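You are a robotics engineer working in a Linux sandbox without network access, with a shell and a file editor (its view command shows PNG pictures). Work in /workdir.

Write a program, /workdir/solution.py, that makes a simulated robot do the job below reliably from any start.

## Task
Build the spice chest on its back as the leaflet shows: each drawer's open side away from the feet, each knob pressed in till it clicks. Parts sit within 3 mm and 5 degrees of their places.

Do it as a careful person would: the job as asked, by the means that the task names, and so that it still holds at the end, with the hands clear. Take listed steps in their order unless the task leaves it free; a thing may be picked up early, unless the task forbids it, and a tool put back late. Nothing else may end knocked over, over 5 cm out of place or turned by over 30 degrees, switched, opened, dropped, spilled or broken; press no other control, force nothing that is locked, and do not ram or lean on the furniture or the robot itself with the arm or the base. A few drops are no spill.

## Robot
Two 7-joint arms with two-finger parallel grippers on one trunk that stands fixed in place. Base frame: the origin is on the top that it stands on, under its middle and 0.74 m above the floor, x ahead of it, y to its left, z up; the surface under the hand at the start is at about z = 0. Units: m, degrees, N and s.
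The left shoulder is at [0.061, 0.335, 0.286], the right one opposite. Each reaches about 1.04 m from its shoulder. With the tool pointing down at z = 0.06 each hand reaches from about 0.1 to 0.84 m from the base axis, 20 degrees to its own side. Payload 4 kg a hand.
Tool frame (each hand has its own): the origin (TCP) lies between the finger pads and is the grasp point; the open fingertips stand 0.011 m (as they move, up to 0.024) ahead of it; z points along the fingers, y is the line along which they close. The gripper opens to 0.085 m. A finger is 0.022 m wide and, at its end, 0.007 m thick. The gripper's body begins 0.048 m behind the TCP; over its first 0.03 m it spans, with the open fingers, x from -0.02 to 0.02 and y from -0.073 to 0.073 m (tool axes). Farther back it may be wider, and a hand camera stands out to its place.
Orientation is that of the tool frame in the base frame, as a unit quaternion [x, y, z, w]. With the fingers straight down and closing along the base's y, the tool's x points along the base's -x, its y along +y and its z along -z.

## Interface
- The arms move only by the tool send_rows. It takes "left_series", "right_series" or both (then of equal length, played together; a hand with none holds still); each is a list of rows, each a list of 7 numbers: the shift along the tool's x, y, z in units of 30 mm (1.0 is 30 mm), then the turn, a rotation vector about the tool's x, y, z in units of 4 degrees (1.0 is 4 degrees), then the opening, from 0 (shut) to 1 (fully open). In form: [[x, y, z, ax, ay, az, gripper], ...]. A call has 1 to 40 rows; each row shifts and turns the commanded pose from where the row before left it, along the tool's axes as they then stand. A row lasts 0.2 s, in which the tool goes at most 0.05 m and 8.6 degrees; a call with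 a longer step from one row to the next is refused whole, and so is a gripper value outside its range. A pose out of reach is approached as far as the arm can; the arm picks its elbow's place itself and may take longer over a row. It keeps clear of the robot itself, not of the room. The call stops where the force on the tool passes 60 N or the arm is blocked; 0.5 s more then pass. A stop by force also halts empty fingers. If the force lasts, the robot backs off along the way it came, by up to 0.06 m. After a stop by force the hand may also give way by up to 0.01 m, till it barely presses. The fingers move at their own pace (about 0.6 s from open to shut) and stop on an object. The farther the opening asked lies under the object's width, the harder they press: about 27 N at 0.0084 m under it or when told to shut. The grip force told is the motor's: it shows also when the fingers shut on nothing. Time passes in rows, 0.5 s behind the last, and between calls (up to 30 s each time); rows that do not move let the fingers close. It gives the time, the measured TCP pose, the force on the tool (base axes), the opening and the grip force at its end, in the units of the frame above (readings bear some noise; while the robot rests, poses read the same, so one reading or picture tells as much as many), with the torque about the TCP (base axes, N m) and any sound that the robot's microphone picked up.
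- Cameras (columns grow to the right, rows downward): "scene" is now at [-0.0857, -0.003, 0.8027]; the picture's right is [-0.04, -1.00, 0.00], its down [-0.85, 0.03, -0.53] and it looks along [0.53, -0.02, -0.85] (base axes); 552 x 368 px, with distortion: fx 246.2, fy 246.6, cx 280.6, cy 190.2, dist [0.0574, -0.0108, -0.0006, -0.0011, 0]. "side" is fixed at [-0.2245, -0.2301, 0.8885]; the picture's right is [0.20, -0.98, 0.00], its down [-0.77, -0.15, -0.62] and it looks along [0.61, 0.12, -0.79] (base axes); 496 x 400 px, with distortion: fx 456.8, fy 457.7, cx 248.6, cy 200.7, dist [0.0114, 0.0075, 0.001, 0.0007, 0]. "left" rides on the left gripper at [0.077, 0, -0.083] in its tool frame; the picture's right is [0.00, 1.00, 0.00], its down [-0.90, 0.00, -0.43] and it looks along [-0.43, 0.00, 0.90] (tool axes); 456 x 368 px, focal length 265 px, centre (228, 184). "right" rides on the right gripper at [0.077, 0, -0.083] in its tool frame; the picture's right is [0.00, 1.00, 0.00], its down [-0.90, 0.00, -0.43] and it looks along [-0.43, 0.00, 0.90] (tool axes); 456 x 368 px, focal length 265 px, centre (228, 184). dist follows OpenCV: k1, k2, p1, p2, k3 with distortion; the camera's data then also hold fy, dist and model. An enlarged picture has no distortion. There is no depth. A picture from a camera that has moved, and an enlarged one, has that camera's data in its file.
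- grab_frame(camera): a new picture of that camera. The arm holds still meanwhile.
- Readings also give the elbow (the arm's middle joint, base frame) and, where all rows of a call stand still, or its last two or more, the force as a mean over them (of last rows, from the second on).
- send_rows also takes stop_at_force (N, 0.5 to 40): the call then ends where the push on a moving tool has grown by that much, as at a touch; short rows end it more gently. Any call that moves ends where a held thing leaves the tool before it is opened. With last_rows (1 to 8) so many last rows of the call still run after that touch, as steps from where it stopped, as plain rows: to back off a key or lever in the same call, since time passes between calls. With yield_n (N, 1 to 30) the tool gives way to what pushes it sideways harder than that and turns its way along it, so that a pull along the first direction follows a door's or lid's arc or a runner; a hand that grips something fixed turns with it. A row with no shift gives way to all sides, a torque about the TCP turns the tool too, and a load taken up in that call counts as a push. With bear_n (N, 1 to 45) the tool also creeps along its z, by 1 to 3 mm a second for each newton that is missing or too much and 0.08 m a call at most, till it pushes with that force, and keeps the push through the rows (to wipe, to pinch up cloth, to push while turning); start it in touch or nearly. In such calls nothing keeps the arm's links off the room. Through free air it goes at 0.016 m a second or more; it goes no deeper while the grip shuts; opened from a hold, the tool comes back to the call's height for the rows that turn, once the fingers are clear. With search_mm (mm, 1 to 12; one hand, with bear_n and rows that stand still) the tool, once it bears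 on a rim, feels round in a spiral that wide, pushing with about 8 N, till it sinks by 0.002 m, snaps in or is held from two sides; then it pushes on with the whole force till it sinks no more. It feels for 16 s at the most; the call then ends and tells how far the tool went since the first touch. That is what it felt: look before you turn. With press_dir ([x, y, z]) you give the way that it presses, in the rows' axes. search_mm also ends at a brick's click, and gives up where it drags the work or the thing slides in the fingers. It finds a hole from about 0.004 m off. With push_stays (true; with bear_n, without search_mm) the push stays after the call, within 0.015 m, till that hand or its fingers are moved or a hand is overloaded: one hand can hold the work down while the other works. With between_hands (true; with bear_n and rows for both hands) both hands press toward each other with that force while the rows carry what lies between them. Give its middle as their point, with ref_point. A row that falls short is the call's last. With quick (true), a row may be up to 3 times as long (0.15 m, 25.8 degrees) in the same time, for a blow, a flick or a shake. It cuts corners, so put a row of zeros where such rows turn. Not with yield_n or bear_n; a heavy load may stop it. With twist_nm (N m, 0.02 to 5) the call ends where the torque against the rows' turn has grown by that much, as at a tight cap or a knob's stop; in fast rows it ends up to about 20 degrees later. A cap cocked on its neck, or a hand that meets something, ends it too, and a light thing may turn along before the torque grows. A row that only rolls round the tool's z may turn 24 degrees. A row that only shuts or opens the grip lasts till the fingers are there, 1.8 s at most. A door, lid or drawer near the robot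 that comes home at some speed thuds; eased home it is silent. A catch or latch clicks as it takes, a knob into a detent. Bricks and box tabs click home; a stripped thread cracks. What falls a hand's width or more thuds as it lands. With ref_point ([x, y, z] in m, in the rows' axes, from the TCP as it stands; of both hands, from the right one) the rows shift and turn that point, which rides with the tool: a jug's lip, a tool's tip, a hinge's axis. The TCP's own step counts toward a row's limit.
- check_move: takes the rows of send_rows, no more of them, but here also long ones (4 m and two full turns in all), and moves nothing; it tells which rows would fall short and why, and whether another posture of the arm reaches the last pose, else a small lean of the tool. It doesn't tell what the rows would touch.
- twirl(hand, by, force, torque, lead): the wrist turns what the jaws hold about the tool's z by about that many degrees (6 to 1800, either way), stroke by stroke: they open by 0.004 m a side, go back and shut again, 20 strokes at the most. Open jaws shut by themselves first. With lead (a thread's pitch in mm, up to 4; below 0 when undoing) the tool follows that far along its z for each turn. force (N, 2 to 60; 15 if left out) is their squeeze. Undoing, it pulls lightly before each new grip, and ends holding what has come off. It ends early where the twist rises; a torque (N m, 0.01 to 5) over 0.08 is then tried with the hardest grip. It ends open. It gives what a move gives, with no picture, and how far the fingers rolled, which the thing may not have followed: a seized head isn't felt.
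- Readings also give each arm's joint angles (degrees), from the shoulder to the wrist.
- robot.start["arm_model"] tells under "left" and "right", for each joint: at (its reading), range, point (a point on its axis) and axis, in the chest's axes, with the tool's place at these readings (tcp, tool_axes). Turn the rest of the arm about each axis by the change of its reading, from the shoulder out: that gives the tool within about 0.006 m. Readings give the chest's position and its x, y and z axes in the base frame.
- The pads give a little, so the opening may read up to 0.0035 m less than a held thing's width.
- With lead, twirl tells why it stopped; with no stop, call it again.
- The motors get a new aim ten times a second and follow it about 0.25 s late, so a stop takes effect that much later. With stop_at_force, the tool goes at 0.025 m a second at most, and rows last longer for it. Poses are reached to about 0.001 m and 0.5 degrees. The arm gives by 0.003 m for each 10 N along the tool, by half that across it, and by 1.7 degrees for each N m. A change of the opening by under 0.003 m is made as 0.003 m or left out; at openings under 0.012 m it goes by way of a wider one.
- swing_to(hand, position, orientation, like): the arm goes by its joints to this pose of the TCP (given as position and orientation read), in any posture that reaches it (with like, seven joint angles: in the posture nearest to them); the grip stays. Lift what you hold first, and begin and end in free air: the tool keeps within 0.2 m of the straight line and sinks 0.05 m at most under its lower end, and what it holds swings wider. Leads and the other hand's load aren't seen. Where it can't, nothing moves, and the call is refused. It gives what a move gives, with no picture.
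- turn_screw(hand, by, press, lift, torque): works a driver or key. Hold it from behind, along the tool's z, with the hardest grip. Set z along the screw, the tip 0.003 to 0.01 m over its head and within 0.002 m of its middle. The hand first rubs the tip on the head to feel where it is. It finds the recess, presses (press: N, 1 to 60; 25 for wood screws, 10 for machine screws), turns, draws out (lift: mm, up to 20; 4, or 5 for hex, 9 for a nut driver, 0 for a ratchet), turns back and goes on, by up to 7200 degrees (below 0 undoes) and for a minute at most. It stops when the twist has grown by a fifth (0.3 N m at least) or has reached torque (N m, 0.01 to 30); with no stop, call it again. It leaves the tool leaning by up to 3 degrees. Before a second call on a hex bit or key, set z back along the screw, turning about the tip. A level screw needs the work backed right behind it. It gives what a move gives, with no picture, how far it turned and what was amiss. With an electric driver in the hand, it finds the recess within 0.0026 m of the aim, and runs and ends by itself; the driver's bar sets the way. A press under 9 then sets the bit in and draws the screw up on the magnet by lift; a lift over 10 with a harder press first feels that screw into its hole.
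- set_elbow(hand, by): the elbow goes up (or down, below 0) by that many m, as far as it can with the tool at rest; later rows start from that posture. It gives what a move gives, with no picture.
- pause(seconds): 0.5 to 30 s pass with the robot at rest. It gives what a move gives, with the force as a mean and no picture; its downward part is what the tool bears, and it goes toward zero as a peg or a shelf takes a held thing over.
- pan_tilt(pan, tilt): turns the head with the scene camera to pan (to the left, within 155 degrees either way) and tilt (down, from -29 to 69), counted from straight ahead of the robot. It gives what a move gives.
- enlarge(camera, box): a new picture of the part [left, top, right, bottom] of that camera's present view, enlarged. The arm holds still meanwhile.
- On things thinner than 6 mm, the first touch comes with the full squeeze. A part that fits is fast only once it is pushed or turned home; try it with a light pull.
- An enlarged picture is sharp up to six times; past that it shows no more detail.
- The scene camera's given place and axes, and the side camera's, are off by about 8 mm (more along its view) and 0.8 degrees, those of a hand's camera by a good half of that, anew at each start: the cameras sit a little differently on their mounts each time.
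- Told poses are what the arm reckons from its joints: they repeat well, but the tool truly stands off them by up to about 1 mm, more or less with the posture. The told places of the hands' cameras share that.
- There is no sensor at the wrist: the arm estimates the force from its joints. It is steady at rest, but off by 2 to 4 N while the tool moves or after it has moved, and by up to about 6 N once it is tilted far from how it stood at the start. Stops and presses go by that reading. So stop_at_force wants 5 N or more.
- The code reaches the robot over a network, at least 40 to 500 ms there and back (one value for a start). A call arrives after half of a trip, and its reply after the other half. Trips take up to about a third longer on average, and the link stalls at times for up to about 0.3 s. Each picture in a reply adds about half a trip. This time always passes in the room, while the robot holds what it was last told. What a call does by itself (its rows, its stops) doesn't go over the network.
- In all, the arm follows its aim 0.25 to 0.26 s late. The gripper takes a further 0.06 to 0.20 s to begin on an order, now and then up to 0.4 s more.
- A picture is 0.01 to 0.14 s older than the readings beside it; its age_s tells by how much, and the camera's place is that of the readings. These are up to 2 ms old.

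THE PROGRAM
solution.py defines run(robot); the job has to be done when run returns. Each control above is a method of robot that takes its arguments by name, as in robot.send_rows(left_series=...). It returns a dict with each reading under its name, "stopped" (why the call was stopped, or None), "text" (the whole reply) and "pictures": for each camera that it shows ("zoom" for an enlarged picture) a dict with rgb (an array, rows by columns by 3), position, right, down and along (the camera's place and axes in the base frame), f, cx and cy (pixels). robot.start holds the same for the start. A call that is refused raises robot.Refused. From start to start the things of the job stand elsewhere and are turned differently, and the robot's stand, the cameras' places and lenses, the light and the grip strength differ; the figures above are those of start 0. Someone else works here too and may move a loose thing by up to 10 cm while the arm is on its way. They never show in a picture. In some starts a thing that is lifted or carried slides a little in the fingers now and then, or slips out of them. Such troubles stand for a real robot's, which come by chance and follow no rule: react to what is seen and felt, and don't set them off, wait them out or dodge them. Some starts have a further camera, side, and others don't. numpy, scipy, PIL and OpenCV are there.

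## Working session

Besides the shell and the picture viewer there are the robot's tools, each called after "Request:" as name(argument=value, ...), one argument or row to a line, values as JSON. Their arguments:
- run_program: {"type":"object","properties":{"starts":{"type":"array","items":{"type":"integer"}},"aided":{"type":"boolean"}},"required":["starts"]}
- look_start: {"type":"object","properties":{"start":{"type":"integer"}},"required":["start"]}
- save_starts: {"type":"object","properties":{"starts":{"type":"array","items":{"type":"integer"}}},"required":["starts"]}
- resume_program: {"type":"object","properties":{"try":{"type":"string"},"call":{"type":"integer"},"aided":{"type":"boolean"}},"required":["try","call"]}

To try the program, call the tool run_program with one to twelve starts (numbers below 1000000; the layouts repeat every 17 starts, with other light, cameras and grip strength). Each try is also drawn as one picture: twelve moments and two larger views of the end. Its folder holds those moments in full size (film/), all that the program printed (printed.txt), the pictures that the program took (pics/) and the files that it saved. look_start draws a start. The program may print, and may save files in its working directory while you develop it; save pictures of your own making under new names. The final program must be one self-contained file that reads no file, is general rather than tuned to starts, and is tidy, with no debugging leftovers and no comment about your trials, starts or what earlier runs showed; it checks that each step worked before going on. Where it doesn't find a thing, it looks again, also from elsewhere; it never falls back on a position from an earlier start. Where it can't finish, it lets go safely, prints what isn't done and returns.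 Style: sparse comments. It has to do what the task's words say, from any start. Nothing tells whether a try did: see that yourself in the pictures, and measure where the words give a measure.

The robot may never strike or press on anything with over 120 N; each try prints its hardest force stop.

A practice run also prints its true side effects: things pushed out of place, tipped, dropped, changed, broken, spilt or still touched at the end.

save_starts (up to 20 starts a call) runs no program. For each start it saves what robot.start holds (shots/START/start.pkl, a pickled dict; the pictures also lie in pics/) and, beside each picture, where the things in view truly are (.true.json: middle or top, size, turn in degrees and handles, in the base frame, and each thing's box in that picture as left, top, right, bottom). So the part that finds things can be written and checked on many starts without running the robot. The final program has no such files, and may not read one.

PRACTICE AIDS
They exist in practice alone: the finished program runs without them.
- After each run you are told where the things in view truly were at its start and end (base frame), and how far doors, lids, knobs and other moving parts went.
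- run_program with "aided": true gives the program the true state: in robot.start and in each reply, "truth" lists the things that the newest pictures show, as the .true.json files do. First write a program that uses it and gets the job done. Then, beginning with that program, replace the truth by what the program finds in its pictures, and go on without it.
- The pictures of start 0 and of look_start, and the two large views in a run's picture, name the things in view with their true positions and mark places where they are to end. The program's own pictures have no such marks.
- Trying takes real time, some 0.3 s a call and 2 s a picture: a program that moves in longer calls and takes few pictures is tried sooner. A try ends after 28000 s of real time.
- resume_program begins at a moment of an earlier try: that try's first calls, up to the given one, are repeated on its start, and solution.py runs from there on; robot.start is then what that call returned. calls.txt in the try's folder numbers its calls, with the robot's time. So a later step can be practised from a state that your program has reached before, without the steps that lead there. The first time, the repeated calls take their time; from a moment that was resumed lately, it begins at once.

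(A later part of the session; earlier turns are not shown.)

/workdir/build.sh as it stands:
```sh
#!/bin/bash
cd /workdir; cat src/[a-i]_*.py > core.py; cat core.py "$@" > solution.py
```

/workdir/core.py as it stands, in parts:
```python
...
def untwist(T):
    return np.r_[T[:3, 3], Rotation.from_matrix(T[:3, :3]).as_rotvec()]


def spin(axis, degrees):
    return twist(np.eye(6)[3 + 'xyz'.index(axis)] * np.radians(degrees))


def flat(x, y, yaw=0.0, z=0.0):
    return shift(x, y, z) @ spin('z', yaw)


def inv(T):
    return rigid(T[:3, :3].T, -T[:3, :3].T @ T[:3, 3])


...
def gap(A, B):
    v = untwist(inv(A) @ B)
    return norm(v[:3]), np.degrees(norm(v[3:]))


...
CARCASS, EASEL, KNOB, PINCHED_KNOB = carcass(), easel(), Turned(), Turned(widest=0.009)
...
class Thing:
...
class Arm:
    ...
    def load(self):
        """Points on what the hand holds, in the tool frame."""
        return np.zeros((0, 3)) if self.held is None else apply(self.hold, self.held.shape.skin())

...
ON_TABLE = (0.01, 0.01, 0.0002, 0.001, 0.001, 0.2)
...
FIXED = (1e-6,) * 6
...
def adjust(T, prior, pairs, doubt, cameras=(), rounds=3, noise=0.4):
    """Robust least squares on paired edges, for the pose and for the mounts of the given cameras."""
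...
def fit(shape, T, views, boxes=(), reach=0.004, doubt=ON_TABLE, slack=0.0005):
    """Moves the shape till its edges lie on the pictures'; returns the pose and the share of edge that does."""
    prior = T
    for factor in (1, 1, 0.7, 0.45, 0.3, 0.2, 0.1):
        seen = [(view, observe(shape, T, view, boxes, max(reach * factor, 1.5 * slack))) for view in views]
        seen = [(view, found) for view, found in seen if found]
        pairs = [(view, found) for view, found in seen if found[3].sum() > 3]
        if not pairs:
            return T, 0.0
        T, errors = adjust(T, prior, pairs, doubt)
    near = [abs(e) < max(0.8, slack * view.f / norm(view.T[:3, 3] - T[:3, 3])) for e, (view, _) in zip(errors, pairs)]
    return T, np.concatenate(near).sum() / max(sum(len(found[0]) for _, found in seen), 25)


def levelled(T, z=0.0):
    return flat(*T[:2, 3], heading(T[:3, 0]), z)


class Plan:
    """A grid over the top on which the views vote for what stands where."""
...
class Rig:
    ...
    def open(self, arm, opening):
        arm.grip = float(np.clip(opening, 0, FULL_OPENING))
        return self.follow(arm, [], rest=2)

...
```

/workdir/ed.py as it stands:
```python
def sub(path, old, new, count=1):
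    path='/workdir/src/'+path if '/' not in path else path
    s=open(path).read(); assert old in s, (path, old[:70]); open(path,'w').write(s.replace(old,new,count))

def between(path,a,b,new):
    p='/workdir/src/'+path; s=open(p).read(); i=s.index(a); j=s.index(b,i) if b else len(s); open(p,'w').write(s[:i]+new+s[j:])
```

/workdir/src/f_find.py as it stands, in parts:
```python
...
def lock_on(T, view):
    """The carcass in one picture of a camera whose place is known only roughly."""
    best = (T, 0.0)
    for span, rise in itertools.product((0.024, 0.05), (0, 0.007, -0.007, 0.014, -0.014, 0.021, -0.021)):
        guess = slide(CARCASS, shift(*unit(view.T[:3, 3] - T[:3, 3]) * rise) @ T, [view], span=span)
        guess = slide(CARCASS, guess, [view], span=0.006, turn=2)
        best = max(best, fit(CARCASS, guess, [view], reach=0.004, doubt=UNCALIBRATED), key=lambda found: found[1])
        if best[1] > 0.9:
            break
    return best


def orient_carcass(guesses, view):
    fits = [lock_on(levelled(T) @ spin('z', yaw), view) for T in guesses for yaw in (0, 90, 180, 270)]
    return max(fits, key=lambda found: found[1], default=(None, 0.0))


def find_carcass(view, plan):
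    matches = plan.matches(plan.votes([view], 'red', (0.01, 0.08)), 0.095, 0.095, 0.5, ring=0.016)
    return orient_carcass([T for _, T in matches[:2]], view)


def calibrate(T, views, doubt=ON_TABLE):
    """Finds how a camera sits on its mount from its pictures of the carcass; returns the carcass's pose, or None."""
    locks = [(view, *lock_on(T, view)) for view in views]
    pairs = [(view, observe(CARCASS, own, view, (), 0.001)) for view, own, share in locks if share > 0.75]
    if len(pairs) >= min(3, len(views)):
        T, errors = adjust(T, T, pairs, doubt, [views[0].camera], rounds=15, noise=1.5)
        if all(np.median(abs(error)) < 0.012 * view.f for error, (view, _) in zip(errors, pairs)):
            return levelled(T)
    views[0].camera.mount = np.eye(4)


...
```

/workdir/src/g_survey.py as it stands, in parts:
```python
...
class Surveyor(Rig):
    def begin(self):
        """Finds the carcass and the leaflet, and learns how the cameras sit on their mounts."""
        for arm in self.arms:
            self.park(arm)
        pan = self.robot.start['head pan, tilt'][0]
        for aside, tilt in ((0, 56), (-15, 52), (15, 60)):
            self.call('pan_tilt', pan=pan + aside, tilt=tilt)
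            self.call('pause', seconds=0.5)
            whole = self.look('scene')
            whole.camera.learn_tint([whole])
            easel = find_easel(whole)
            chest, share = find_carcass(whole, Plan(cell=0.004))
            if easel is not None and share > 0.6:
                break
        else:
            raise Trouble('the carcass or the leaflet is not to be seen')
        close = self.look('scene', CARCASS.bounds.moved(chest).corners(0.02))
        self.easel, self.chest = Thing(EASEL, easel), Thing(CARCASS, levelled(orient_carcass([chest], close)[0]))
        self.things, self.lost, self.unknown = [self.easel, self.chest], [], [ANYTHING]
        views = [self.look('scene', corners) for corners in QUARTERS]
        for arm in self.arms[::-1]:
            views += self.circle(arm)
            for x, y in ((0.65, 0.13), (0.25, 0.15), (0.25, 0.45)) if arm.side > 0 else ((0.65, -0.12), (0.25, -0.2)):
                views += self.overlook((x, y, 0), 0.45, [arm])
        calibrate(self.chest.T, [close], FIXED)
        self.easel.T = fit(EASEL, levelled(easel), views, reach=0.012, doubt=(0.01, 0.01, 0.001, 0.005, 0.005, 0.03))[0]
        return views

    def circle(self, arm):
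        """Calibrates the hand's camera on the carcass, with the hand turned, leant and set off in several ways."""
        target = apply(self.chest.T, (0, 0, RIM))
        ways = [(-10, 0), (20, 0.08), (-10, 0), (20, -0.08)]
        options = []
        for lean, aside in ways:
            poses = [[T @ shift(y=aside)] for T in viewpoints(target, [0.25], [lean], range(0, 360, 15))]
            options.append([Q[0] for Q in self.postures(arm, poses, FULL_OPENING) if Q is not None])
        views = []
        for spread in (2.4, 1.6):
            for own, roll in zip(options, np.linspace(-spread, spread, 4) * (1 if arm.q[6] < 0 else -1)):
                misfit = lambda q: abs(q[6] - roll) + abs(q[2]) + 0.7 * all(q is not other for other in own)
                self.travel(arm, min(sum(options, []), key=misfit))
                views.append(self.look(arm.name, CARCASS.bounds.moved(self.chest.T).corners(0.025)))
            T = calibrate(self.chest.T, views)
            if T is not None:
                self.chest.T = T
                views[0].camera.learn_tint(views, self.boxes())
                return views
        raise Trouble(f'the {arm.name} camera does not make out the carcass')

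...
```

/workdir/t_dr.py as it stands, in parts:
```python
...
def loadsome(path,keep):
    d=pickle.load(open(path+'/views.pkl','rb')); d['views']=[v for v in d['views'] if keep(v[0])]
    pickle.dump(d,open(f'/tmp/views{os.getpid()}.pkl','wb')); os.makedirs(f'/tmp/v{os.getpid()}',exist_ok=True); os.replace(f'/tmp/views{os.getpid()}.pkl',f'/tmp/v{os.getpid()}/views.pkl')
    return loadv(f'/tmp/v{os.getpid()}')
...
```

```bash
cd /workdir && export OPENBLAS_NUM_THREADS=1 && PYTHONPATH=. python3 - <<'E'
from ed import *
sub('f_find.py',"""lock_on(levelled(T) @ spin('z', yaw), view)""","""lock_on(T @ spin('z', yaw), view)""")
sub('f_find.py',"""    for span, rise in itertools.product((0.024, 0.05), (0, 0.007, -0.007, 0.014, -0.014, 0.021, -0.021)):""","""    for span, rise in itertools.product((0.024, 0.05), sorted(np.arange(-5, 6) * 0.007, key=abs)):""")
sub('f_find.py',"""def calibrate(T, views, doubt=ON_TABLE):""","""def calibrate(T, views, seen, doubt=ON_TABLE):""")
sub('f_find.py',"""(view, *lock_on(T, view))""","""(view, *lock_on(seen, view))""")
sub('g_survey.py',"""        self.easel, self.chest = Thing(EASEL, easel), Thing(CARCASS, levelled(orient_carcass([chest], close)[0]))
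""","""        chest = orient_carcass([chest], close)[0]
        self.easel, self.chest = Thing(EASEL, easel), Thing(CARCASS, levelled(chest))
""")
sub('g_survey.py',"calibrate(self.chest.T, [close], FIXED)","calibrate(self.chest.T, [close], chest, FIXED)")
sub('g_survey.py',"calibrate(self.chest.T, views)","calibrate(self.chest.T, views, self.chest.T)")
E
grep -n "calibrate(" src/*.py; ./build.sh tail_dev.py
cat > t_tmp2.py <<'E'
from t_dr import *
np.set_printoptions(suppress=True,precision=2,linewidth=200)
f='runs/039_start58'
d,cams,V=loadsome(f,lambda n:n<36)
H=[v for v in V if v.camera.name=='right'][:4]
C=pickle.loads(pickle.load(open(f+'/states.pkl','rb'))[0])['things'][1][1]['T']
for a in np.arange(0,6.28,0.5):
    cams['right'].mount=np.eye(4)
    G=C@flat(0.042*np.cos(a),0.042*np.sin(a),2)
    L=[lock_on(G,v) for v in H]
    R=calibrate(G,H,G)
    print(round(a,1),[(round(gap(C,T)[0]*1000),round(s,2)) for T,s in L],None if R is None else round(float(gap(R,C)[0]*1000),1),untwist(cams['right'].mount)*1000,flush=True)
E
timeout 550 python3 t_tmp2.py
```

```text
src/f_find.py:27:def calibrate(T, views, seen, doubt=ON_TABLE):
src/g_survey.py:37:        calibrate(self.chest.T, [close], chest, FIXED)
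src/g_survey.py:55:            T = calibrate(self.chest.T, views, self.chest.T)
0.0 [(5, np.float64(0.98)), (5, np.float64(0.99)), (4, np.float64(0.98)), (5, np.float64(0.98))] 41.7 [-3.83  0.76 -2.62 -4.55  1.38  2.61]
0.5 [(5, np.float64(0.98)), (5, np.float64(0.99)), (4, np.float64(0.98)), (5, np.float64(0.98))] 0.7 [-4.13  0.53 -2.53 -5.15  2.29  2.79]
1.0 [(5, np.float64(0.98)), (5, np.float64(0.99)), (4, np.float64(0.98)), (5, np.float64(0.98))] 0.7 [-4.14  0.54 -2.54 -5.12  2.3   2.83]
1.5 [(5, np.float64(0.98)), (5, np.float64(0.99)), (4, np.float64(0.98)), (5, np.float64(0.98))] 0.7 [-4.13  0.53 -2.53 -5.16  2.28  2.87]
2.0 [(5, np.float64(0.98)), (5, np.float64(0.99)), (4, np.float64(0.98)), (5, np.float64(0.98))] 0.7 [-4.12  0.54 -2.54 -5.1   2.23  2.89]
2.5 [(5, np.float64(0.98)), (5, np.float64(0.99)), (4, np.float64(0.98)), (5, np.float64(0.98))] 0.7 [-4.13  0.53 -2.53 -5.15  2.28  2.87]
3.0 [(5, np.float64(0.98)), (5, np.float64(0.99)), (4, np.float64(0.98)), (5, np.float64(0.98))] 41.1 [-4.19  0.8  -2.57 -4.36  2.74  2.98]
3.5 [(5, np.float64(0.98)), (5, np.float64(0.99)), (4, np.float64(0.98)), (5, np.float64(0.98))] 0.7 [-4.14  0.52 -2.54 -5.18  2.34  2.78]
4.0 [(5, np.float64(0.98)), (5, np.float64(0.99)), (4, np.float64(0.98)), (5, np.float64(0.98))] 0.7 [-4.14  0.53 -2.54 -5.15  2.33  2.73]
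4.5 [(5, np.float64(0.98)), (5, np.float64(0.99)), (4, np.float64(0.98)), (5, np.float64(0.98))] 0.7 [-4.14  0.53 -2.54 -5.16  2.34  2.69]
5.0 [(5, np.float64(0.98)), (5, np.float64(0.99)), (4, np.float64(0.98)), (5, np.float64(0.98))] 0.7 [-4.15  0.52 -2.54 -5.19  2.36  2.71]
5.5 [(5, np.float64(0.98)), (5, np.float64(0.99)), (4, np.float64(0.98)), (5, np.float64(0.98))] 0.7 [-4.14  0.52 -2.54 -5.18  2.35  2.69]
6.0 [(5, np.float64(0.98)), (5, np.float64(0.99)), (4, np.float64(0.98)), (5, np.float64(0.98))] 0.7 [-4.14  0.52 -2.54 -5.21  2.35  2.74]
```

```bash
cd /workdir && export OPENBLAS_NUM_THREADS=1 && PYTHONPATH=. python3 - <<'E'
from ed import *
sub('f_find.py',"""        T, errors = adjust(T, T, pairs, doubt, [views[0].camera], rounds=15, noise=1.5)
""","""        prior = T
        for noise in (40, 10, 1.5):
            T, errors = adjust(T, prior, pairs, doubt, [views[0].camera], rounds=8, noise=noise)
""")
E
./build.sh tail_dev.py
cat > t_tmp.py <<'E'
from t_dr import *
np.set_printoptions(suppress=True,precision=2,linewidth=200)
rng=np.random.default_rng(0)
for f in sys.argv[1:]:
    if not os.path.exists(f+'/views.pkl'): continue
    d,cams,V=loadsome(f,lambda n:n<36)
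    S=[v for v in V if v.camera.name=='scene']; H=[v for v in V if v.camera.name=='right'][:4]
    if len(S)<2: continue
    old={n:c.mount.copy() for n,c in cams.items()}
    for c in cams.values(): c.mount=np.eye(4)
    C=pickle.loads(pickle.load(open(f+'/states.pkl','rb'))[0])['things'][1][1]['T']
    t0=time.time(); T,sh=find_carcass(S[0],Plan(cell=0.004)); T,sh=orient_carcass([T],S[1]); t1=time.time()
    ok=calibrate(C,[S[1]],T,FIXED) is not None; out=[]
    for k in range(2):
        a=rng.uniform(0,6.28); G=C@flat(0.042*np.cos(a),0.042*np.sin(a),rng.uniform(-3,3)) if k else levelled(T); cams['right'].mount=np.eye(4)
        R=calibrate(G,H,G); out.append(None if R is None else round(float(gap(R,C)[0]*1000),1))
    print(f[5:],round(sh,2),round(gap(C,levelled(T))[0]*1000),round(gap(C,T)[1]),ok,untwist(cams['scene'].mount)*1000,out,untwist(inv(old['right'])@cams['right'].mount)*1000,round(t1-t0),flush=True)
E
(timeout 570 python3 t_tmp.py runs/039_start5[4-8] > /tmp/a.txt &  timeout 570 python3 t_tmp.py runs/039_start59 runs/039_start6[0-3] > /tmp/b.txt; wait); cat /tmp/a.txt /tmp/b.txt
```

```text
039_start54 0.99 14 1 True [  2.02   1.18   0.79 -12.32   8.45  -0.28] [0.1, 0.1] [-0.01 -0.01  0.   -0.03  0.03 -0.04] 27
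039_start55 0.99 18 2 True [  0.12   8.55  18.8  -26.    -8.36   2.59] [0.5, 0.5] [ 0.01 -0.   -0.   -0.01 -0.02 -0.04] 28
039_start56 0.97 17 1 True [ -5.06  -1.43  -3.61 -12.19  -9.2    3.11] [0.5, 0.6] [ 0.01 -0.    0.    0.   -0.06  0.13] 25
039_start57 0.97 15 1 True [ -2.34  -0.47  -8.63  -4.77 -10.78  -4.14] [1.1, 1.1] [ 0.01 -0.   -0.01 -0.   -0.02 -0.01] 26
039_start58 0.98 7 1 True [ 0.4   2.16 12.58 -8.29  9.21 14.17] [0.7, 0.7] [-0.02 -0.02  0.   -0.07  0.06 -0.02] 24
039_start59 0.98 9 1 True [ 2.26  1.41 -3.48 -6.11 -6.41 -3.  ] [0.7, 0.7] [ 0.    0.01  0.    0.05 -0.    0.06] 24
039_start60 0.9 7 1 True [ -1.37 -15.47  -6.29  -4.28  -3.99   3.23] [1.0, 1.0] [ 0.   -0.01 -0.   -0.02 -0.04  0.1 ] 27
039_start61 0.99 10 0 True [ 0.12 -3.63  5.55  4.38  3.25  0.99] [0.6, 0.6] [-0.02 -0.01  0.   -0.04  0.07 -0.06] 26
039_start62 0.91 3 0 True [-1.75  4.37  5.39  3.49  1.57 -3.23] [1.0, 1.1] [ 0.19  0.55  0.11  2.06 -1.08  2.76] 25
039_start63 0.98 13 1 True [-3.23  8.48 11.2  -6.13 -5.57 18.92] [1.5, 1.5] [-0.01 -0.   -0.   -0.02  0.04 -0.07] 25
```

```bash
cd /workdir && cat src/h_grip.py
```

```text
# ---------------------------------------------------------------- choosing how to take a part

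Grip = collections.namedtuple('Grip', 'cost T hold width opening rough', defaults=(False,))
Way = collections.namedtuple('Way', 'arm grip q stopover meeting', defaults=(None, None))
RELEASE = 0.007


def upright_grips(shape):
    """Grips on the top of a standing part; each with the tool's pose in the part's frame. Rolled ones only shift it."""
    depth = 0.02 if shape in BOARDS else 0.015
    for yaw, pitch, roll, offset in itertools.product((0, 90, 180, 270), (0, 15, -15, 30, -30, 45, -45), (0, 10, -10),
                                                      (0, 0.03, -0.03, 0.05, -0.05)):
        span, width = shape.half[1::-1] * (1, 2) if yaw % 180 else shape.half[:2] * (1, 2)
        if width < 0.08 and (not offset or span > 0.08) and not (roll and (shape in BOARDS or yaw % 180)):
            sine = np.sin(np.radians(pitch))
            tip = spin('z', yaw) @ shift(0.008 * sine - offset, 0, DEPTH - depth + 0.003 * abs(sine))
            T, settled = (tip @ facing(0, pitch, angle) @ shift(z=-fingertip(width)) for angle in (roll, roll / 2))
            cost = abs(pitch) / 15 + abs(roll) / 2 + abs(offset) / 0.006 + 2 * bool(yaw % 180)
            opening = min(width + (0.03 if roll else 0.02), FULL_OPENING)
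            yield Grip(cost, T, inv(settled), width + 0.002 * bool(roll), opening, bool(roll))


def knob_grips():
    """Grips on a lying knob. Those that show its peg to the camera can set it in; the rough ones only shift it."""
    across = itertools.product((48, 40, 55, 32, 15, 0, -20, -40, -55), (0, 8, -8, 15, -15), [0], [0])
    skewed = itertools.product(range(-60, 61, 15), (0, 14, -14), (20, -20, 40, -40, 65, -65, 90), [0])
    offside = itertools.product((0, 10, -10), [0], (0, 20, -20, 40, -40, 65, -65, 90), (0.006, -0.006))
    for (lean, roll, skew, aside), flip in itertools.product(list(across) + list(skewed) + list(offside), (0, 180)):
        sine, rolled, skewing = abs(np.sin(np.radians((lean, roll, skew))))
        low = aside or 0.005 * np.clip(lean / 25, -1, 1)
        ahead = (0.0084 - (0.011 - low * np.sign(lean)) * sine - 0.02 * rolled) / np.cos(np.radians(lean))
        width = 0.02 + 0.012 * skewing
        if ahead > 0.0025:
            T = spin('y', 78) @ shift(0.009 * skewing ** 2) @ facing(180 + skew, -lean, roll * bool(skew))
            T = T @ shift(low, 0, min(ahead, 0.008) - fingertip(width)) @ spin('z', flip)
            rough = bool(skew or flip or lean < 30)
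            cost = abs(roll) / 6 + (4 + abs(lean) / 30 + 2 * skewing + bool(aside) if rough else abs(lean - 48) / 20)
            yield Grip(cost, spin('z', 0 if skew else roll) @ T, inv(T), width, width + 0.014, rough)


def rescue_grips(shape):
    """Rough grips from all sides on a fallen board or drawer; a board counts as held by its upper half."""
    pad = np.array(list(itertools.product(np.linspace(-0.01, 0.01, 11), [0], np.arange(-0.001, -0.03, -0.002))))
    skin, overturns = shape.skin(0.004), [np.eye(4), about_middle(spin('y', 180))][:1 + (shape in BOARDS)]
    for jaws, angle in itertools.product((spin('z', 90), np.eye(4), spin('x', 90)), range(0, 360, 15)):
        frame = shape.bounds.T @ jaws @ spin('y', angle)
        width, X = 2 * abs(frame[:3, 1]) @ shape.half, apply(inv(frame), skin)
        if width > 0.081 or shape in BOARDS and frame[2, 2] > 0.01:
            continue
        for aside, depth in itertools.product(np.arange(-0.084, 0.085, 0.012), (0.006, 0.011, 0.018)):
            tip = frame @ shift(aside, 0, X[abs(X[:, 0] - aside) < 0.011, 2].min(initial=1) + depth)
            touching = apply(tip, pad)[shape.bounds.distance(apply(tip, pad)) < 0]
            if len(touching) > (20 if shape in BOARDS else 45):
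                cost = 3 + norm(touching.mean(0) - frame[:3, 3]) / 0.04 + 60 / len(touching) + (width > 0.07)
                for overturn, flip in itertools.product(overturns, (0, 180)):
                    T = tip @ shift(z=-fingertip(width)) @ spin('z', flip)
                    yield Grip(cost, overturn @ T, inv(T), width, min(round(width + 0.02, 3), FULL_OPENING), True)


def on_its_side(T):
    """A knob lying level, with its head where that of the knob at this pose is."""
    return lying(*T[:2, 3], heading(-T[:3, 2]), max(T[2, 3] - 0.0104, 0))


def knob_rescue_grips(T):
    """Rough grips on the head of a knob at any pose; those square to its axis can also lay it down."""
    for grip in grips_of(KNOB):
        own = inv(T) @ on_its_side(T) @ grip.T
        yield grip._replace(T=own, cost=grip.cost + 6, rough=True)
        if abs(own[2, 1]) < 0.1 and abs(own[1, 1]) > 0.99:
            yield grip._replace(T=own, hold=inv(own), rough=True)


@functools.lru_cache(None)
def grips_of(shape, rescue=False):
    grips = knob_grips() if shape is KNOB else rescue_grips(shape) if rescue else upright_grips(shape)
    return sorted(grips, key=lambda grip: grip.cost)


def lowest(shape, T):
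    return shape.bounds.moved(T).corners()[:, 2].min()


def lift_of(thing):
    return 0.045 if thing.shape is KNOB else max(0.12 - lowest(thing.shape, thing.T), 0.05)


def alike(shape, T):
    """The poses in which the part looks the same."""
    turns = range(0, 360, 15) if shape is KNOB else (0, 180) if shape in BOARDS[1:] else (0,)
    return [T @ spin('z', turn) for turn in turns]


def hands_apart(one, other):
    """The room between two hands, each given by its pose and opening."""
    a, b = hand_spheres(one[1]), hand_spheres(other[1])
    return (norm(apply(one[0], a[:, :3])[:, None] - apply(other[0], b[:, :3]), axis=2) - a[:, 3:4] - b[:, 3] - b[:, 4]).min()


class Planner(Surveyor):
    def reachable(self, arm, thing, pairs, left_out=()):
        """For each pair of a pose of the part and a grip, the posture from which to take it, or None."""
        found, lift = [None] * len(pairs), lift_of(thing) * (self.other(arm).held is not thing)
        for opening in {grip.opening for _, grip in pairs}:
            chosen = [i for i, (_, grip) in enumerate(pairs) if grip.opening == opening]
            tools = [pairs[i][0] @ pairs[i][1].T for i in chosen]
            paths = [[T @ shift(z=-HOVER), T @ shift(z=-HOVER / 2), T, raised(T, lift / 2), raised(T, lift)] for T in tools]
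            for i, Q in zip(chosen, self.postures(arm, paths, opening, left_out)):
                found[i] = None if Q is None else Q[0]
        return found

    def open_grips(self, thing):
        """The rescue grips for which the hand has room: the best ones, and unlike each other."""
        grips, boxes = grips_of(thing.shape, True), [box for box in self.boxes() if box.distance(thing.middle) < 0.3]
        tools, free = thing.T @ np.array([grip.T for grip in grips]), []
        for width, opening in {(grip.width, grip.opening) for grip in grips}:
            chosen = np.flatnonzero((tools[:, 2, 2] < -0.35) & [grip.width == width for grip in grips])
            tips = [(x, y * (width / 2 + 0.004), fingertip(width)) for x in (-0.011, 0.011) for y in (-1, 1)]
            chosen = chosen[apply_each(tools[chosen], np.array(tips))[..., 2].min(1) > 0.0012]
            hand = hand_spheres(opening)
            X = apply_each(tools[chosen], hand[:, :3])
            room = np.min([X[..., 2] + 0.001] + [box.distance(X) for box in boxes], axis=0)
            free += list(chosen[(room - hand[:, 3] - hand[:, 4] * self.busy.caution).min(1) > 0])
        kept = []
        for i in sorted(free, key=lambda i: grips[i].cost + 4 * tools[i, 2, 2]):
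            if len(kept) < 100 and (norm((tools[kept] - tools[i])[:, :3] * (1, 1, 1, 20), axis=(1, 2)) > 0.4).all():
                kept.append(i)
        return [grips[i]._replace(cost=grips[i].cost + 4 + 4 * tools[i, 2, 2]) for i in kept]

    def hidden(self, thing, tool):
        """Whether other things hide the top of the part from the camera of a hand at this pose."""
        X, eye = apply(thing.T, thing.shape.skin()), apply(tool, CAMERA[:3, 3])
        X = X[X[:, 2] > X[:, 2].max() - 0.02]
        return np.any([box.hides(eye, X) for box in self.boxes(thing)], axis=0).mean() > 0.25

    def picks(self, thing, rescue=False):
        """The ways to take the part, the best first; grips like those that have failed come last."""
        T, grips, picks = thing.T, grips_of(thing.shape), []
        if rescue:
            grips = list(knob_rescue_grips(T)) if thing.shape is KNOB else self.open_grips(thing)
        elif thing.shape is KNOB:
            T = lying(*T[:2, 3], heading(-T[:3, 2]))
        for arm in [arm for arm in self.arms if not arm.held]:
            for grip, q in zip(grips, self.reachable(arm, thing, [(T, grip) for grip in grips])):
                failures = sum(max(np.divide(gap(grip.T, other), (0.02, 20))) < 1 for other in thing.failures)
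                if q is not None:
                    cost = grip.cost + strain(q) + self.crossing(arm, q) + 0.5 * (arm is not self.busy) + 2 * failures
                    picks.append((cost, Way(arm, grip, q)))
        return sorted(picks, key=lambda pick: pick[0])

    def shortfall(self, thing, tool, width, most):
        """How far above its place the hand has to let go of the part for want of room, or None if too far."""
        hand, rises = hand_spheres(width + RELEASE), np.arange(0, most, 0.002)
        X = apply(tool, hand[:, :3]) + rises[:, None, None] * (0, 0, 1)
        boxes = [box for box in self.boxes(thing) if box.distance(tool[:3, 3]) < 0.4]
        room = np.min([X[..., 2]] + [box.distance(X) for box in boxes], axis=0) - hand[:, 3] - hand[:, 4]
        return next((rise for rise, least in zip(rises, room.min(1)) if least > 0), None)

    def landings(self, arm, thing, hold, width, goals):
        """The goals to which the part so held can be brought: cost, goal, and the posture above it."""
        options = []
        for goal in goals:
            T, level = goal @ inv(hold), lowest(thing.shape, goal)
            rise = self.shortfall(thing, T, width, 0.034 if thing.shape is not KNOB and level > FLOOR / 2 else 0.005)
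            if rise is not None:
                above = (0.165 if thing.shape is KNOB else 0.13) - level
                path = [raised(T, above), raised(T, (above + rise) / 2), raised(T, rise)]
                options.append((rise, goal, path + [path[-1] @ shift(z=-0.04)]))
        paths = self.postures(arm, [path for _, _, path in options], width + RELEASE, (thing,)) if options else []
        return sorted(((rise / 0.01 + strain(Q[0]) + 0.1 * abs(Q[0, 6]) + 0.3 * abs(Q[0, 4]), goal, Q[0])
                       for (rise, goal, _), Q in zip(options, paths) if Q is not None), key=lambda each: each[0])

    def direct(self, thing, picks, goals):
        """The best pick that can also be landed at one of the goals: its cost, the way and the goal."""
        best, landings = (np.inf, None, None), {}
        for cost, way in picks:
            if cost < best[0]:
                key = way.arm, way.grip.hold.tobytes()
                if key not in landings:
                    landings[key] = self.landings(way.arm, thing, way.grip.hold, way.grip.width, goals)
                for extra, goal, _ in landings[key][:1]:
                    best = min(best, (cost + extra, way, goal), key=lambda each: each[0])
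        return best

    def free_places(self, thing, tilt=0):
        """The roomiest poses in which the part stands, or lies on its side, within the ground that the kit covers."""
        T = lying(0, 0, 0) if thing.shape is KNOB else about_middle(spin('x', tilt))
        T = raised(T, -lowest(thing.shape, T) * bool(tilt))
        spots = [(x, y) for x in np.arange(0.15, 0.7, 0.025) for y in np.arange(-0.45, 0.6, 0.025)
                 if cv2.pointPolygonTest(self.ground, (x, y), True) > 0.01]
        places = np.array([(x, y, yaw) for x, y in spots for yaw in range(0, 360, 30)])
        poses = rigids(Rotation.from_euler('z', places[:, 2:], degrees=True), places * (1, 1, 0)) @ T
        X = apply_each(poses, thing.shape.skin(0.05))
        room = np.min([box.distance(X) for box in self.boxes(thing)]
                      + [norm((X - arm.base)[..., :2], axis=2) - 0.12 for arm in self.arms], axis=(0, 2))
        kept = []
        for i in np.argsort(0.1 * norm(poses[:, :3, 3] - self.chest.middle, axis=1) - np.minimum(room, 0.07)):
            if room[i] > 0.02 and len(kept) < 64 and (norm((places[kept] - places[i]) / (0.08, 0.08, 45), axis=1) > 1).all():
                kept.append(i)
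        return list(poses[kept])

    def stopovers(self, thing, goals):
        """Poses on the top from which the part can be brought to a goal with a good grip."""
        poses = self.free_places(thing)
        usable = np.zeros(len(poses), bool)
        for arm, grip in itertools.product(self.arms, grips_of(thing.shape)[:3]):
            if poses and self.landings(arm, thing, grip.hold, grip.width, goals):
                postures = self.reachable(arm, thing, [(T, grip) for T in poses], (thing,))
                usable |= [q is not None and strain(q) < 0.3 for q in postures]
        return [T for T, good in zip(poses, usable) if good] or poses

    def meeting(self, thing, giver, grip):
        """The posture in which a hand with this grip best offers the part to the other hand, with its cost."""
        taker, best, first = self.other(giver), (np.inf, None), inv(grip.hold)
        seconds = [second for second in grips_of(thing.shape) if all(
            hands_apart((first, grip.width + RELEASE), (second.T @ shift(z=-back), second.opening)) > 0.008 for back in (0, 0.03))]
        poses = rigids(Rotation.random(6000, CHANCE), CHANCE.uniform((0.3, -0.15, 0.2), (0.65, 0.2, 0.4), (6000, 3)))
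        for second in seconds[:3]:
            tools = poses @ first, poses @ second.T
            ease = np.min([T[:, :3, 2] @ (0.3, -0.6 * arm.side, -0.75) for arm, T in zip((giver, taker), tools)], axis=0)
            paths = [[[T @ shift(z=-HOVER), T] for T in each[np.argsort(-ease)[:80]]] for each in tools]
            offers = self.postures(giver, paths[0], grip.width + RELEASE, (thing,), apply(grip.hold, thing.shape.skin()))
            for P, Q in zip(offers, self.postures(taker, paths[1], second.opening, (thing,))):
                if P is not None and Q is not None and second.cost / 3 + strain(P[1]) + strain(Q[1]) < best[0]:
                    if taker.room(Q, second.opening, [], giver.spheres(P[1], False)).min() > 0.03:
                        best = (second.cost / 3 + strain(P[1]) + strain(Q[1]), P[1])
        return best

    def plan(self, thing, goals):
        """How to take the part, and a stopover on the top or a change of hands if that is wanted for a better grip."""
        stopovers, held = None, any(arm.held is thing for arm in self.arms)
        for caution, rescue in itertools.product((1.0, 0.5, 0.15), (False,) if held else (False, True)[int(thing.fallen):]):
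            for arm in self.arms:
                arm.caution = caution
            picks = self.picks(thing, rescue)
            cost, way, _ = self.direct(thing, [pick for pick in picks if thing.known and not pick[1].grip.rough], goals)
            if way and cost < min(picks[0][0] + 6, 9):
                return way
            stopovers = stopovers or self.stopovers(thing, goals)
            other_cost, other, stopover = self.direct(thing, picks[:40 if rescue and thing.shape is not KNOB else None], stopovers)
            if other and (not way or other_cost < cost - 2 and not thing.relaid):
                return other._replace(stopover=stopover)
            if way:
                return way
            best = (np.inf, None)
            for cost, way in picks[:30 * (rescue and thing.shape is not KNOB)]:
                if cost < best[0] - 2:
                    extra, q = self.meeting(thing, way.arm, way.grip)
                    best = min(best, (cost + extra, way._replace(meeting=q)), key=lambda each: each[0])
            if best[0] < np.inf:
                return best[1]
```

```bash
cd /workdir && cat src/i_build.py
```

```text
# ---------------------------------------------------------------- handling a part

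PECKS = np.array([(0, 0), (0, 0), (1, 0), (-1, 0), (0, 1), (0, -1), (2, 0), (-2, 0)])
ON_CARCASS = (0.01, 0.01, 0.0005, 0.001, 0.001, 0.2)


class Handler(Planner):
    def held_boxes(self):
        return [box for arm in self.arms if arm.held for box in arm.held.boxes()]

    def see_chest(self, view):
        boxes = self.boxes(self.chest) + self.held_boxes()
        boxes += [Box(box.T, box.half + 0.002) for drawer in self.fitted(*DRAWERS) for box in drawer.boxes()]
        T = slide(CARCASS, levelled(self.chest.T), [view], boxes, 0.006, 2)
        T, share = fit(CARCASS, T, [view], boxes, 0.002, ON_CARCASS)
        self.log('chest', share, T)
        return T if share > 0.55 else None

    def gauge_hold(self, arm, views):
        """Measures how the part sits in the fingers, in which it may have slid and turned."""
        shape, centre, boxes = arm.held.shape, shift(z=fingertip(arm.opening) - 0.01), self.boxes()
        if shape is KNOB:
            shape, doubt, spans, blur = PINCHED_KNOB, (0.002, 0.0005, 0.002, 0.01, 0.1, 0.001), (0.006, 0.006, 30), 0.0005
        else:
            turns = 0.012 + 0.02 * abs(arm.hold[1, :3]) - 0.008 * abs(arm.hold[1, [1, 2, 0]])
            doubt, spans, blur = np.r_[0.003, 0.003, 0.003, turns], (0.02, 0.02, 20), 0.0015
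        T, share = fit(shape, arm.T @ arm.hold, views, boxes, 0.002, doubt, slack=0.0005)
        first = share  #dev
        if share < 0.85:
            slides = np.array(list(itertools.product(*[np.linspace(-span, span, 21) for span in spans])))
            slides = rigids(Rotation.from_euler('y', slides[:, 2:], degrees=True), slides[:, [0, 2, 1]] * (1, 0, 1))
            other = sharpest(shape, arm.T @ centre @ slides @ inv(centre) @ arm.hold, views, boxes, blur)
            other = fit(shape, other, views, boxes, 2 * blur, doubt, slack=0.0005)
            T, share = other if other[1] > share + 0.12 else (T, share)
        self.log('hold', len(views), share, untwist(inv(arm.T @ arm.hold) @ T) * (1000, 1000, 1000, 57, 57, 57), first)
        if share > 0.45:
            arm.hold, arm.held.T = inv(arm.T) @ T, T
        return share

    def sight(self, arm, thing):
        """Measures the part from where the hand hovers, and forgets it if it is not there."""
        shape, boxes, giver = thing.shape, self.boxes(thing), self.other(arm)
        self.follow(arm, [], rest=1)
        view = self.look(arm.name, shape.bounds.moved(thing.T).corners(0.02))
        if thing.fallen:
            T, share = fit(shape, thing.T, [view], boxes, 0.003, np.multiply(FREE, 0.3), slack=0.0008)
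        elif shape is KNOB:
            starts = [knob.T for knob in find_knobs([view], boxes) if norm(knob.middle - thing.middle) < 0.02]
            starts.append(slide(KNOB, thing.T, [view], boxes, 0.004, 8))
            T, share = max((fit(KNOB, T, [view], boxes, 0.0015, LYING) for T in starts), key=lambda each: each[1])
        else:
            T, share = settle(shape, levelled(thing.T, thing.T[2, 3]), [view], boxes, 0.006 if shape in BOARDS else 0.012)
        empty = emptiness(shape, T, [view], boxes)[0]
        self.log('sight', share, empty, untwist(inv(thing.T) @ T) * (1000, 1000, 1000, 57, 57, 57))
        if share > (max(0.95 - 0.1 * len(thing.failures), 0.6) if shape is KNOB else 0.45 + empty):
            thing.T = T
            giver.hold = inv(giver.T) @ T
        elif giver.held is not thing:
            self.forget(thing)
            raise Trouble(f'a {shape.name} is not where it was')

    def pick(self, thing, arm, grip, q):
        """Takes the part from where it is, be that the other hand; False if it stands otherwise than planned for."""
        planned, giver = thing.T, self.other(arm)
        poses = [T for T in viewpoints(thing.middle, [0.22], (0, 20, -15)) if not self.hidden(thing, T)]
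        watcher = self.hidden(thing, arm.forward(q[None])[0][0]) and (self.visit(poses, [arm]) or self.visit(poses))
        thing.failures.append(grip.T)
        if not watcher:
            self.travel(arm, q, grip.opening)
        self.sight(watcher or arm, thing)
        distance, angle = gap(planned, thing.T)
        if distance > 0.005 or angle > 8:
            thing.failures.pop()
            return False
        if watcher:
            self.travel(arm, q, grip.opening)
        T = thing.T @ grip.T
        self.centre(arm, T @ shift(z=-0.035), (0, 0, 0.035))
        self.feel(arm, T)
        if gap(arm.T, T)[0] < 0.003:
            self.open(arm, 0)
        self.log('grip', arm.opening, grip.width, untwist(inv(T) @ arm.T) * (1000, 1000, 1000, 57, 57, 57))
        least = 0.016 if thing.shape is KNOB else grip.width - 0.004 - 0.005 * grip.rough
        if not least < arm.opening < grip.width + 0.003:
            self.open(arm, grip.opening)
            self.move(arm, T @ shift(z=-HOVER))
            if giver.held is not thing:
                self.forget(thing)
            raise Trouble(f'the {arm.name} hand did not get hold of a {thing.shape.name}')
        thing.failures.pop()
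        lift = lift_of(thing)
        arm.held, arm.hold = thing, grip.hold
        if giver.held is thing:
            self.let_go(giver)
            self.move(giver, giver.T @ shift(z=-HOVER))
        else:
            self.work_free(arm)
            self.lift(arm, lift)
        return True

    def work_free(self, arm):
        """Tries whether a part that is in the carcass comes up without it, and else leaves it there."""
        thing, T = arm.held, arm.T
        if CARCASS.bounds.moved(self.chest.T).distance(thing.middle - (0, 0, 0.04)) > 0 or not self.chest_in_sight(arm):
            return
        self.feel(arm, raised(T, 0.012), 15)
        if not self.chest_in_sight(arm):
            self.feel(arm, T)
            self.let_go(arm)
            self.move(arm, T @ shift(z=-HOVER))
            self.forget(thing)
            raise Trouble(f'a {thing.shape.name} is wedged in the carcass')

    def chest_in_sight(self, arm):
        return self.see_chest(self.look(arm.name)) is not None

    def let_go(self, arm):
        arm.held = None
        self.open(arm, arm.opening + RELEASE + 0.002)

    def land(self, arm, goals):
        """Brings the held part above the best of the goals, and returns that."""
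        landings = self.landings(arm, arm.held, arm.hold, arm.opening, goals)
        if not landings:
            raise NoWay(f'the {arm.name} hand cannot bring the {arm.held.shape.name} to its place')
        self.travel(arm, landings[0][2])
        self.follow(arm, [], rest=1)
        return landings[0][1]

    def watch(self, arm):
        """The camera that sees the held part along the line of the jaws: the other hand's, or else the head's."""
        axis = abs(arm.hold[1, :2]).argmax()
        watcher = self.face(arm.held, (1, -1), 0.02, 55, 0.36, [self.other(arm)], axis)
        self.busy = arm
        return watcher.name if watcher else 'scene'

    def set_down(self, arm, goals):
        thing, goal = arm.held, self.land(arm, goals)
        if thing.shape in BOARDS and goal[2, 2] > 0.9:
            side = self.watch(arm)
            views = [self.look(arm.name), self.look(side, thing.shape.bounds.moved(thing.T).corners(0.03))]
            self.gauge_hold(arm, views[:1 + (side != 'scene')])
        T = goal @ inv(arm.hold)
        self.move(arm, raised(T, 0.025))
        self.sink(arm, T[2, 3] - 0.002, 6, 0.002)
        self.log('set down', (arm.T[:3, 3] - T[:3, 3]) * 1000, arm.force)
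        self.let_go(arm)
        thing.T, thing.relaid = goal, True
        self.follow(arm, line(arm.aim, arm.T @ shift(z=-0.04), 0.02), rest=1)

    def put_aside(self, arm):
        """Leaves the held part on a free place, or failing that where it is."""
        thing = arm.held
        self.lift(arm, max(0.125 - lowest(thing.shape, thing.T), 0))
        for tilt in (0, 90, -90):
            with contextlib.suppress(NoWay):
                return self.set_down(arm, self.free_places(thing, tilt))
        self.sink(arm, arm.T[2, 3] - min(lowest(thing.shape, thing.T), arm.lowest(arm.q[None])), 6)
        self.let_go(arm)
        self.forget(thing)

    def withdraw(self):
        """Empties both hands and takes them up, clear of anything that may have fallen."""
        for arm in sorted(self.arms, key=lambda each: bool(each.held)):
            for _ in range(2):
                with contextlib.suppress(Trouble):
                    if arm.held:
                        self.put_aside(arm)
                    if not self.other(arm).held:
                        self.rise(arm, 0.22 - arm.lowest(arm.q[None]))
                    break


# ---------------------------------------------------------------- building

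class Builder(Handler):
    def gauge_chest(self, view):
        """Measures the carcass as this camera sees it; what is in it goes along."""
        T = self.see_chest(view)
        if T is None:
            self.doubted.append(self.chest)
            raise Trouble('the carcass is not where it was')
        self.place_chest(T)

    def side_view(self, name, thing):
        """A picture of the part and the carcass, its camera's place made to agree with the carcass."""
        view = self.look(name, np.vstack([each.shape.bounds.moved(each.T).corners(0.012) for each in (thing, self.chest)]))
        T = self.see_chest(view)
        if T is not None:
            view.told = self.chest.T @ inv(T) @ view.told
        return [view] * (T is not None)

    def gauge(self, arm, side):
        """Measures the carcass and the held part, with the help of a camera at the side if there is one."""
        view = self.look(arm.name)
        self.gauge_chest(view)
        return self.gauge_hold(arm, [view] + (self.side_view(side, arm.held) if side else []))

    def enter(self, arm, level, bevel, depth):
        """Sinks by depth below the level at which the part meets the rim, pushing harder once the bevel leads it."""
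        for force in (6, 11):
            self.sink(arm, level - depth, force, 0.001)
            self.log('down', '', (arm.T[2, 3] - level) * 1000, arm.force)
            if not depth - 0.0018 > level - arm.T[2, 3] > bevel:
                break
        return level - arm.T[2, 3] > depth - 0.0018

    def lower(self, arm, home, side):
        """Sinks the part that has entered as far as the hand can go, and sets it straight again where it sticks."""
        for force in (10, 12, 12):
            T = home()
            rise = self.shortfall(arm.held, T, arm.opening, 0.04) or -0.002
            self.sink(arm, T[2, 3] + rise, force)
            self.log('down', '', rise, (arm.T[:3, 3] - T[:3, 3]) * 1000, arm.force)
            if arm.T[2, 3] < T[2, 3] + max(rise, 0) + 0.002:
                break
            self.gauge(arm, side)
            if gap(arm.T, home())[1] > 1:
                self.feel(arm, raised(home(), arm.held.T[2, 3] - FLOOR + 0.002), 15)

    def slide_in(self, arm, seat):
        """Lowers the held board or drawer into its place, trying a little aside where it catches on the rim."""
        thing, side, hold = arm.held, None, arm.hold
        overhead = (abs(apply(inv(hold), CAMERA[:3, 3])) < thing.shape.half + 0.015)[:2].all()
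        for n, peck in enumerate(PECKS):
            home = lambda: self.chest.T @ seat @ shift(*0.0009 * peck) @ inv(arm.hold)
            if not side and (n or overhead or thing.shape in BOARDS or self.gauge(arm, None) < 0.7
                             or gap(hold, arm.hold)[1] > 2):
                side = self.watch(arm)
                self.gauge(arm, side)
            self.move(arm, raised(home(), DEPTH + 0.009))
            self.follow(arm, [], rest=1)
            self.gauge(arm, side)
            T = home()
            self.centre(arm, raised(T, DEPTH + 0.006), arm.hold[:3, 3])
            self.log('above', arm, seat)
            if self.enter(arm, T[2, 3] + DEPTH, 0.002, 0.009):
                if side:
                    self.gauge(arm, side)
                if gap(T, home())[1] < 1.2 and abs(T[2, 3] - home()[2, 3]) < 0.003:
                    self.lower(arm, home, side)
                    return side
            self.move(arm, raised(arm.T, T[2, 3] + DEPTH + 0.035 - arm.T[2, 3]))
            self.follow(arm, [], rest=1)
            if side:
                self.gauge(arm, side)
        raise Trouble(f'the {thing.shape.name} does not go in')

    def is_home(self, arm, thing, seat, side):
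        """Whether the pictures show the board or drawer down in its place."""
        view, T = self.look(arm.name), self.chest.T @ seat
        self.gauge_chest(view)
        views = [view] + (self.side_view(side, Thing(thing.shape, T)) if side else [])
        return find_seated(thing.shape, self.chest.T @ seat, views, self.boxes(thing))

    def sight_hole(self, hole, view):
        """The camera's place and its line of sight to the middle of the hole; nothing if the hole is partly hidden."""
        boxes = [box for knob in self.fitted(KNOB) for box in knob.boxes()] + self.held_boxes()
        rims = [Box(box.T, box.half + 0.001) for box in self.chest.boxes()]
        T = slide(HOLE, hole, [view], boxes, 0.006, 0)
        T, share = fit(HOLE, T, [view], boxes, 0.0015, (0.005, 0.005, 0.001, 1e-5, 1e-5, 1e-5), slack=0.0003)
        self.log('hole', share, (T[:3, 3] - hole[:3, 3]) * 1000, view.sees(apply(hole, HOLE.points), rims).mean())
        if share < 0.85 and not view.sees(apply(hole @ shift(z=0.0005), HOLE.points), rims).all():
            return []
        if share < 0.6:
            self.doubted.append(self.chest)
            raise Trouble('a hole is not where it should be')
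        return [(view.T[:3, 3], unit(apply(T, (0, 0, DEPTH)) - view.T[:3, 3]))]

    def locate_hole(self, hole, sights):
        """Where the lines of sight meet, near the level of the drawers' fronts."""
        weights = [np.eye(3) - np.outer(way, way) for _, way in sights] + [np.diag((1e-6, 1e-6, 0.03))]
        points = [eye for eye, _ in sights] + [(*hole[:2, 3], RIM)]
        mouth = np.linalg.solve(sum(weights), sum(W @ point for W, point in zip(weights, points)))
        self.log('mouth', mouth * 1000)
        return rigid(hole[:3, :3], mouth - (0, 0, DEPTH))

    def peg_in(self, arm, seat):
        """Sets the held knob's peg in its hole; returns the knob's place as found."""
        hole = self.chest.T @ seat @ shift(z=-DEPTH - STEM)
        close = lambda T, shape: shape.bounds.moved(T).corners(0.005)
        if self.gauge_hold(arm, [self.look(arm.name, close(arm.held.T, KNOB))]) < 0.75:
            raise Trouble('a knob sits askew in the fingers')
        steep = self.sight_hole(hole, self.look(arm.name, close(hole, HOLE)))
        hole = self.locate_hole(hole, steep)
        home = lambda: hole @ shift(z=DEPTH + STEM) @ inv(arm.hold)
        for peck in PECKS:
            self.move(arm, raised(home(), PEG + 0.007))
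            self.follow(arm, [], rest=1)
            view = self.look(arm.name, np.vstack([close(hole, HOLE), close(arm.held.T, KNOB)]))
            self.gauge_hold(arm, [view])
            hole = self.locate_hole(hole, steep + self.sight_hole(hole, view))
            T = shift(*apply(spin('z', heading(view.T[:3, 2])), (*0.0012 * peck, 0))) @ home()
            self.centre(arm, raised(T, PEG + 0.003), apply(arm.hold, (0, 0, -STEM - PEG)))
            self.log('above', arm, seat)
            if self.enter(arm, T[2, 3] + PEG, 0.0006, 0.007):
                return inv(self.chest.T) @ hole @ shift(z=DEPTH + STEM)
        raise Trouble('a knob does not find its hole')

    def thumb(self, spot, travel, force):
        """Presses on the spot with shut fingertips; returns how high they came to rest."""
        poses = [shift(*spot) @ facing(yaw) @ shift(z=-fingertip(0) - 0.02) for yaw in range(0, 360, 30)]
        arm = self.visit(poses, opening=0.0)
        if arm is None:
            raise Trouble('no hand can press there')
        T = shift(*spot) @ facing(heading(-arm.T[:3, 0])) @ shift(z=-fingertip(0))
        self.centre(arm, raised(T, 0.008), (0, 0, fingertip(0)))
        self.sink(arm, T[2, 3] - travel, force, 0.001)
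        height = arm.T[2, 3] - fingertip(0)
        self.log('thumb', (arm.T[:3, 3] - T[:3, 3]) * 1000, arm.force, self.heard)
        self.move(arm, raised(T, 0.04))
        return height

    def click(self, seat):
        """Presses a knob that stands in its hole till it clicks."""
        top = apply(self.chest.T @ seat, (0, 0, 0.007))
        for force in (25, 32, 40):
            if self.heard.rfind('snap') <= self.heard.rfind('pop'):
                self.thumb(top, 0.012, force)
        return self.heard.rfind('snap') > self.heard.rfind('pop')

    def insert(self, arm, seat):
        thing, self.heard = arm.held, ''
        seat = inv(self.chest.T) @ self.land(arm, alike(thing.shape, self.chest.T @ seat))
        if thing.shape is KNOB:
            seat = self.peg_in(arm, seat)
        else:
            side = self.slide_in(arm, seat)
        self.let_go(arm)
        home = False
        try:
            self.lift(arm, max(0.06, 0.16 - arm.T[2, 3]))
            home = self.click(seat) if thing.shape is KNOB else self.is_home(arm, thing, seat, side)
        finally:
            if not home:
                self.forget(thing)
        if home:
            thing.seat, thing.T = seat, self.chest.T @ seat
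        self.log('done', arm, seat)

    def push_home(self, thing, seat):
        """Deals with a part that is in its place already, or part way in; False if it is not."""
        for goal in alike(thing.shape, self.chest.T @ seat) if thing.known else ():
            foot, angle = apply(inv(goal), thing.T[:3, 3]), gap(goal, thing.T)[1]
            if norm(foot[:2]) < 0.0025 and foot[2] < 0.002 and angle < (8 if thing.shape is KNOB else 2):
                if thing.shape is KNOB:
                    self.heard = ''
                    self.click(seat)
                thing.seat, thing.T = inv(self.chest.T) @ goal, goal
                return True
            feet = apply(inv(goal) @ thing.T, np.outer((-1, 1), thing.shape.half * (1, 0, 0)))
            entered = abs(feet[:, 1]).max() < 0.004 and abs(foot[0]) < 0.008 and feet[:, 2].max() < DEPTH - 0.003
            if thing.shape is not KNOB and entered and angle < 12 and self.pushes < 5:
                ends = apply(thing.T, [(side * (thing.shape.half[0] - 0.02), 0, DEPTH) for side in (-1, 1)])
                spot = max(ends, key=lambda end: end[2]) if angle > 0.7 else ends.mean(0)
                self.pushes += 1
                self.thumb(spot, min(spot[2] - RIM + 0.002, np.ptp(ends[:, 2]) + 0.003 + (angle <= 0.7)), 18)
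                self.forget(thing)
                return True
        return False

    def carry_out(self, thing, way, seat):
        self.log('plan', thing.shape.name, way.arm.name, way.grip.cost, way.arm.caution,
                 'stopover' * (way.stopover is not None), 'meeting' * (way.meeting is not None))
        if self.pick(thing, way.arm, way.grip, way.q):
            if way.meeting is not None:
                self.travel(way.arm, way.meeting)
                self.gauge_hold(way.arm, [self.look(way.arm.name)])
            elif way.stopover is not None:
                self.set_down(way.arm, [way.stopover])
            else:
                self.insert(way.arm, seat)

    def advance(self, shape, seat):
        """Does the next thing that brings such a part nearer to its place."""
        T, busy = self.chest.T @ seat, any(arm.held for arm in self.arms)
        for thing in sorted(self.loose(shape), key=lambda each: (not each.fallen, not each.relaid, norm(each.middle - T[:3, 3]))):
            if not thing.known and not thing.fallen:
                return self.tell_drawer(thing) if shape in DRAWERS else self.tell_shelves(thing.middle)
            if not busy and self.push_home(thing, seat):
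                return
            way = self.plan(thing, alike(shape, T))
            if way:
                return self.carry_out(thing, way, seat)
            if busy:
                break
        self.doubted += self.loose(shape)[:1] + [self.chest]
        raise Trouble(f'no hand can take a {shape.name} to its place')

    def install(self, shape, seat):
        troubles, self.pushes = [], 0
        for _ in range(50):
            if self.filled(shape, seat) or len(troubles) > 11:
                break
            try:
                while self.doubted:
                    self.review(self.doubted.pop().middle, shape)
                self.hunt(shape, lambda: self.loose(shape) and not (self.lost and self.missing(shape)))
                self.advance(shape, seat)
            except (Trouble, ValueError, cv2.error) as trouble:
                self.log('TROUBLE', trouble)
                troubles += [trouble] * (4 if isinstance(trouble, NotFound) else 1)
                self.withdraw()
        if not self.filled(shape, seat):
            raise Trouble(f'a {shape.name} is not in its place' + ''.join(f': {last}' for last in troubles[-1:]))

    def prepare(self):
        for arm in self.arms:
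            self.move(arm, raised(arm.T, max(0.36 - arm.T[2, 3], 0)))
        for _ in range(2):
            with contextlib.suppress(Trouble):
                return self.take_stock()
            self.log('TROUBLE', 'survey')
        self.take_stock()

    def retire(self):
        self.withdraw()
        for arm in self.arms:
            with contextlib.suppress(Trouble):
                self.park(arm)
```

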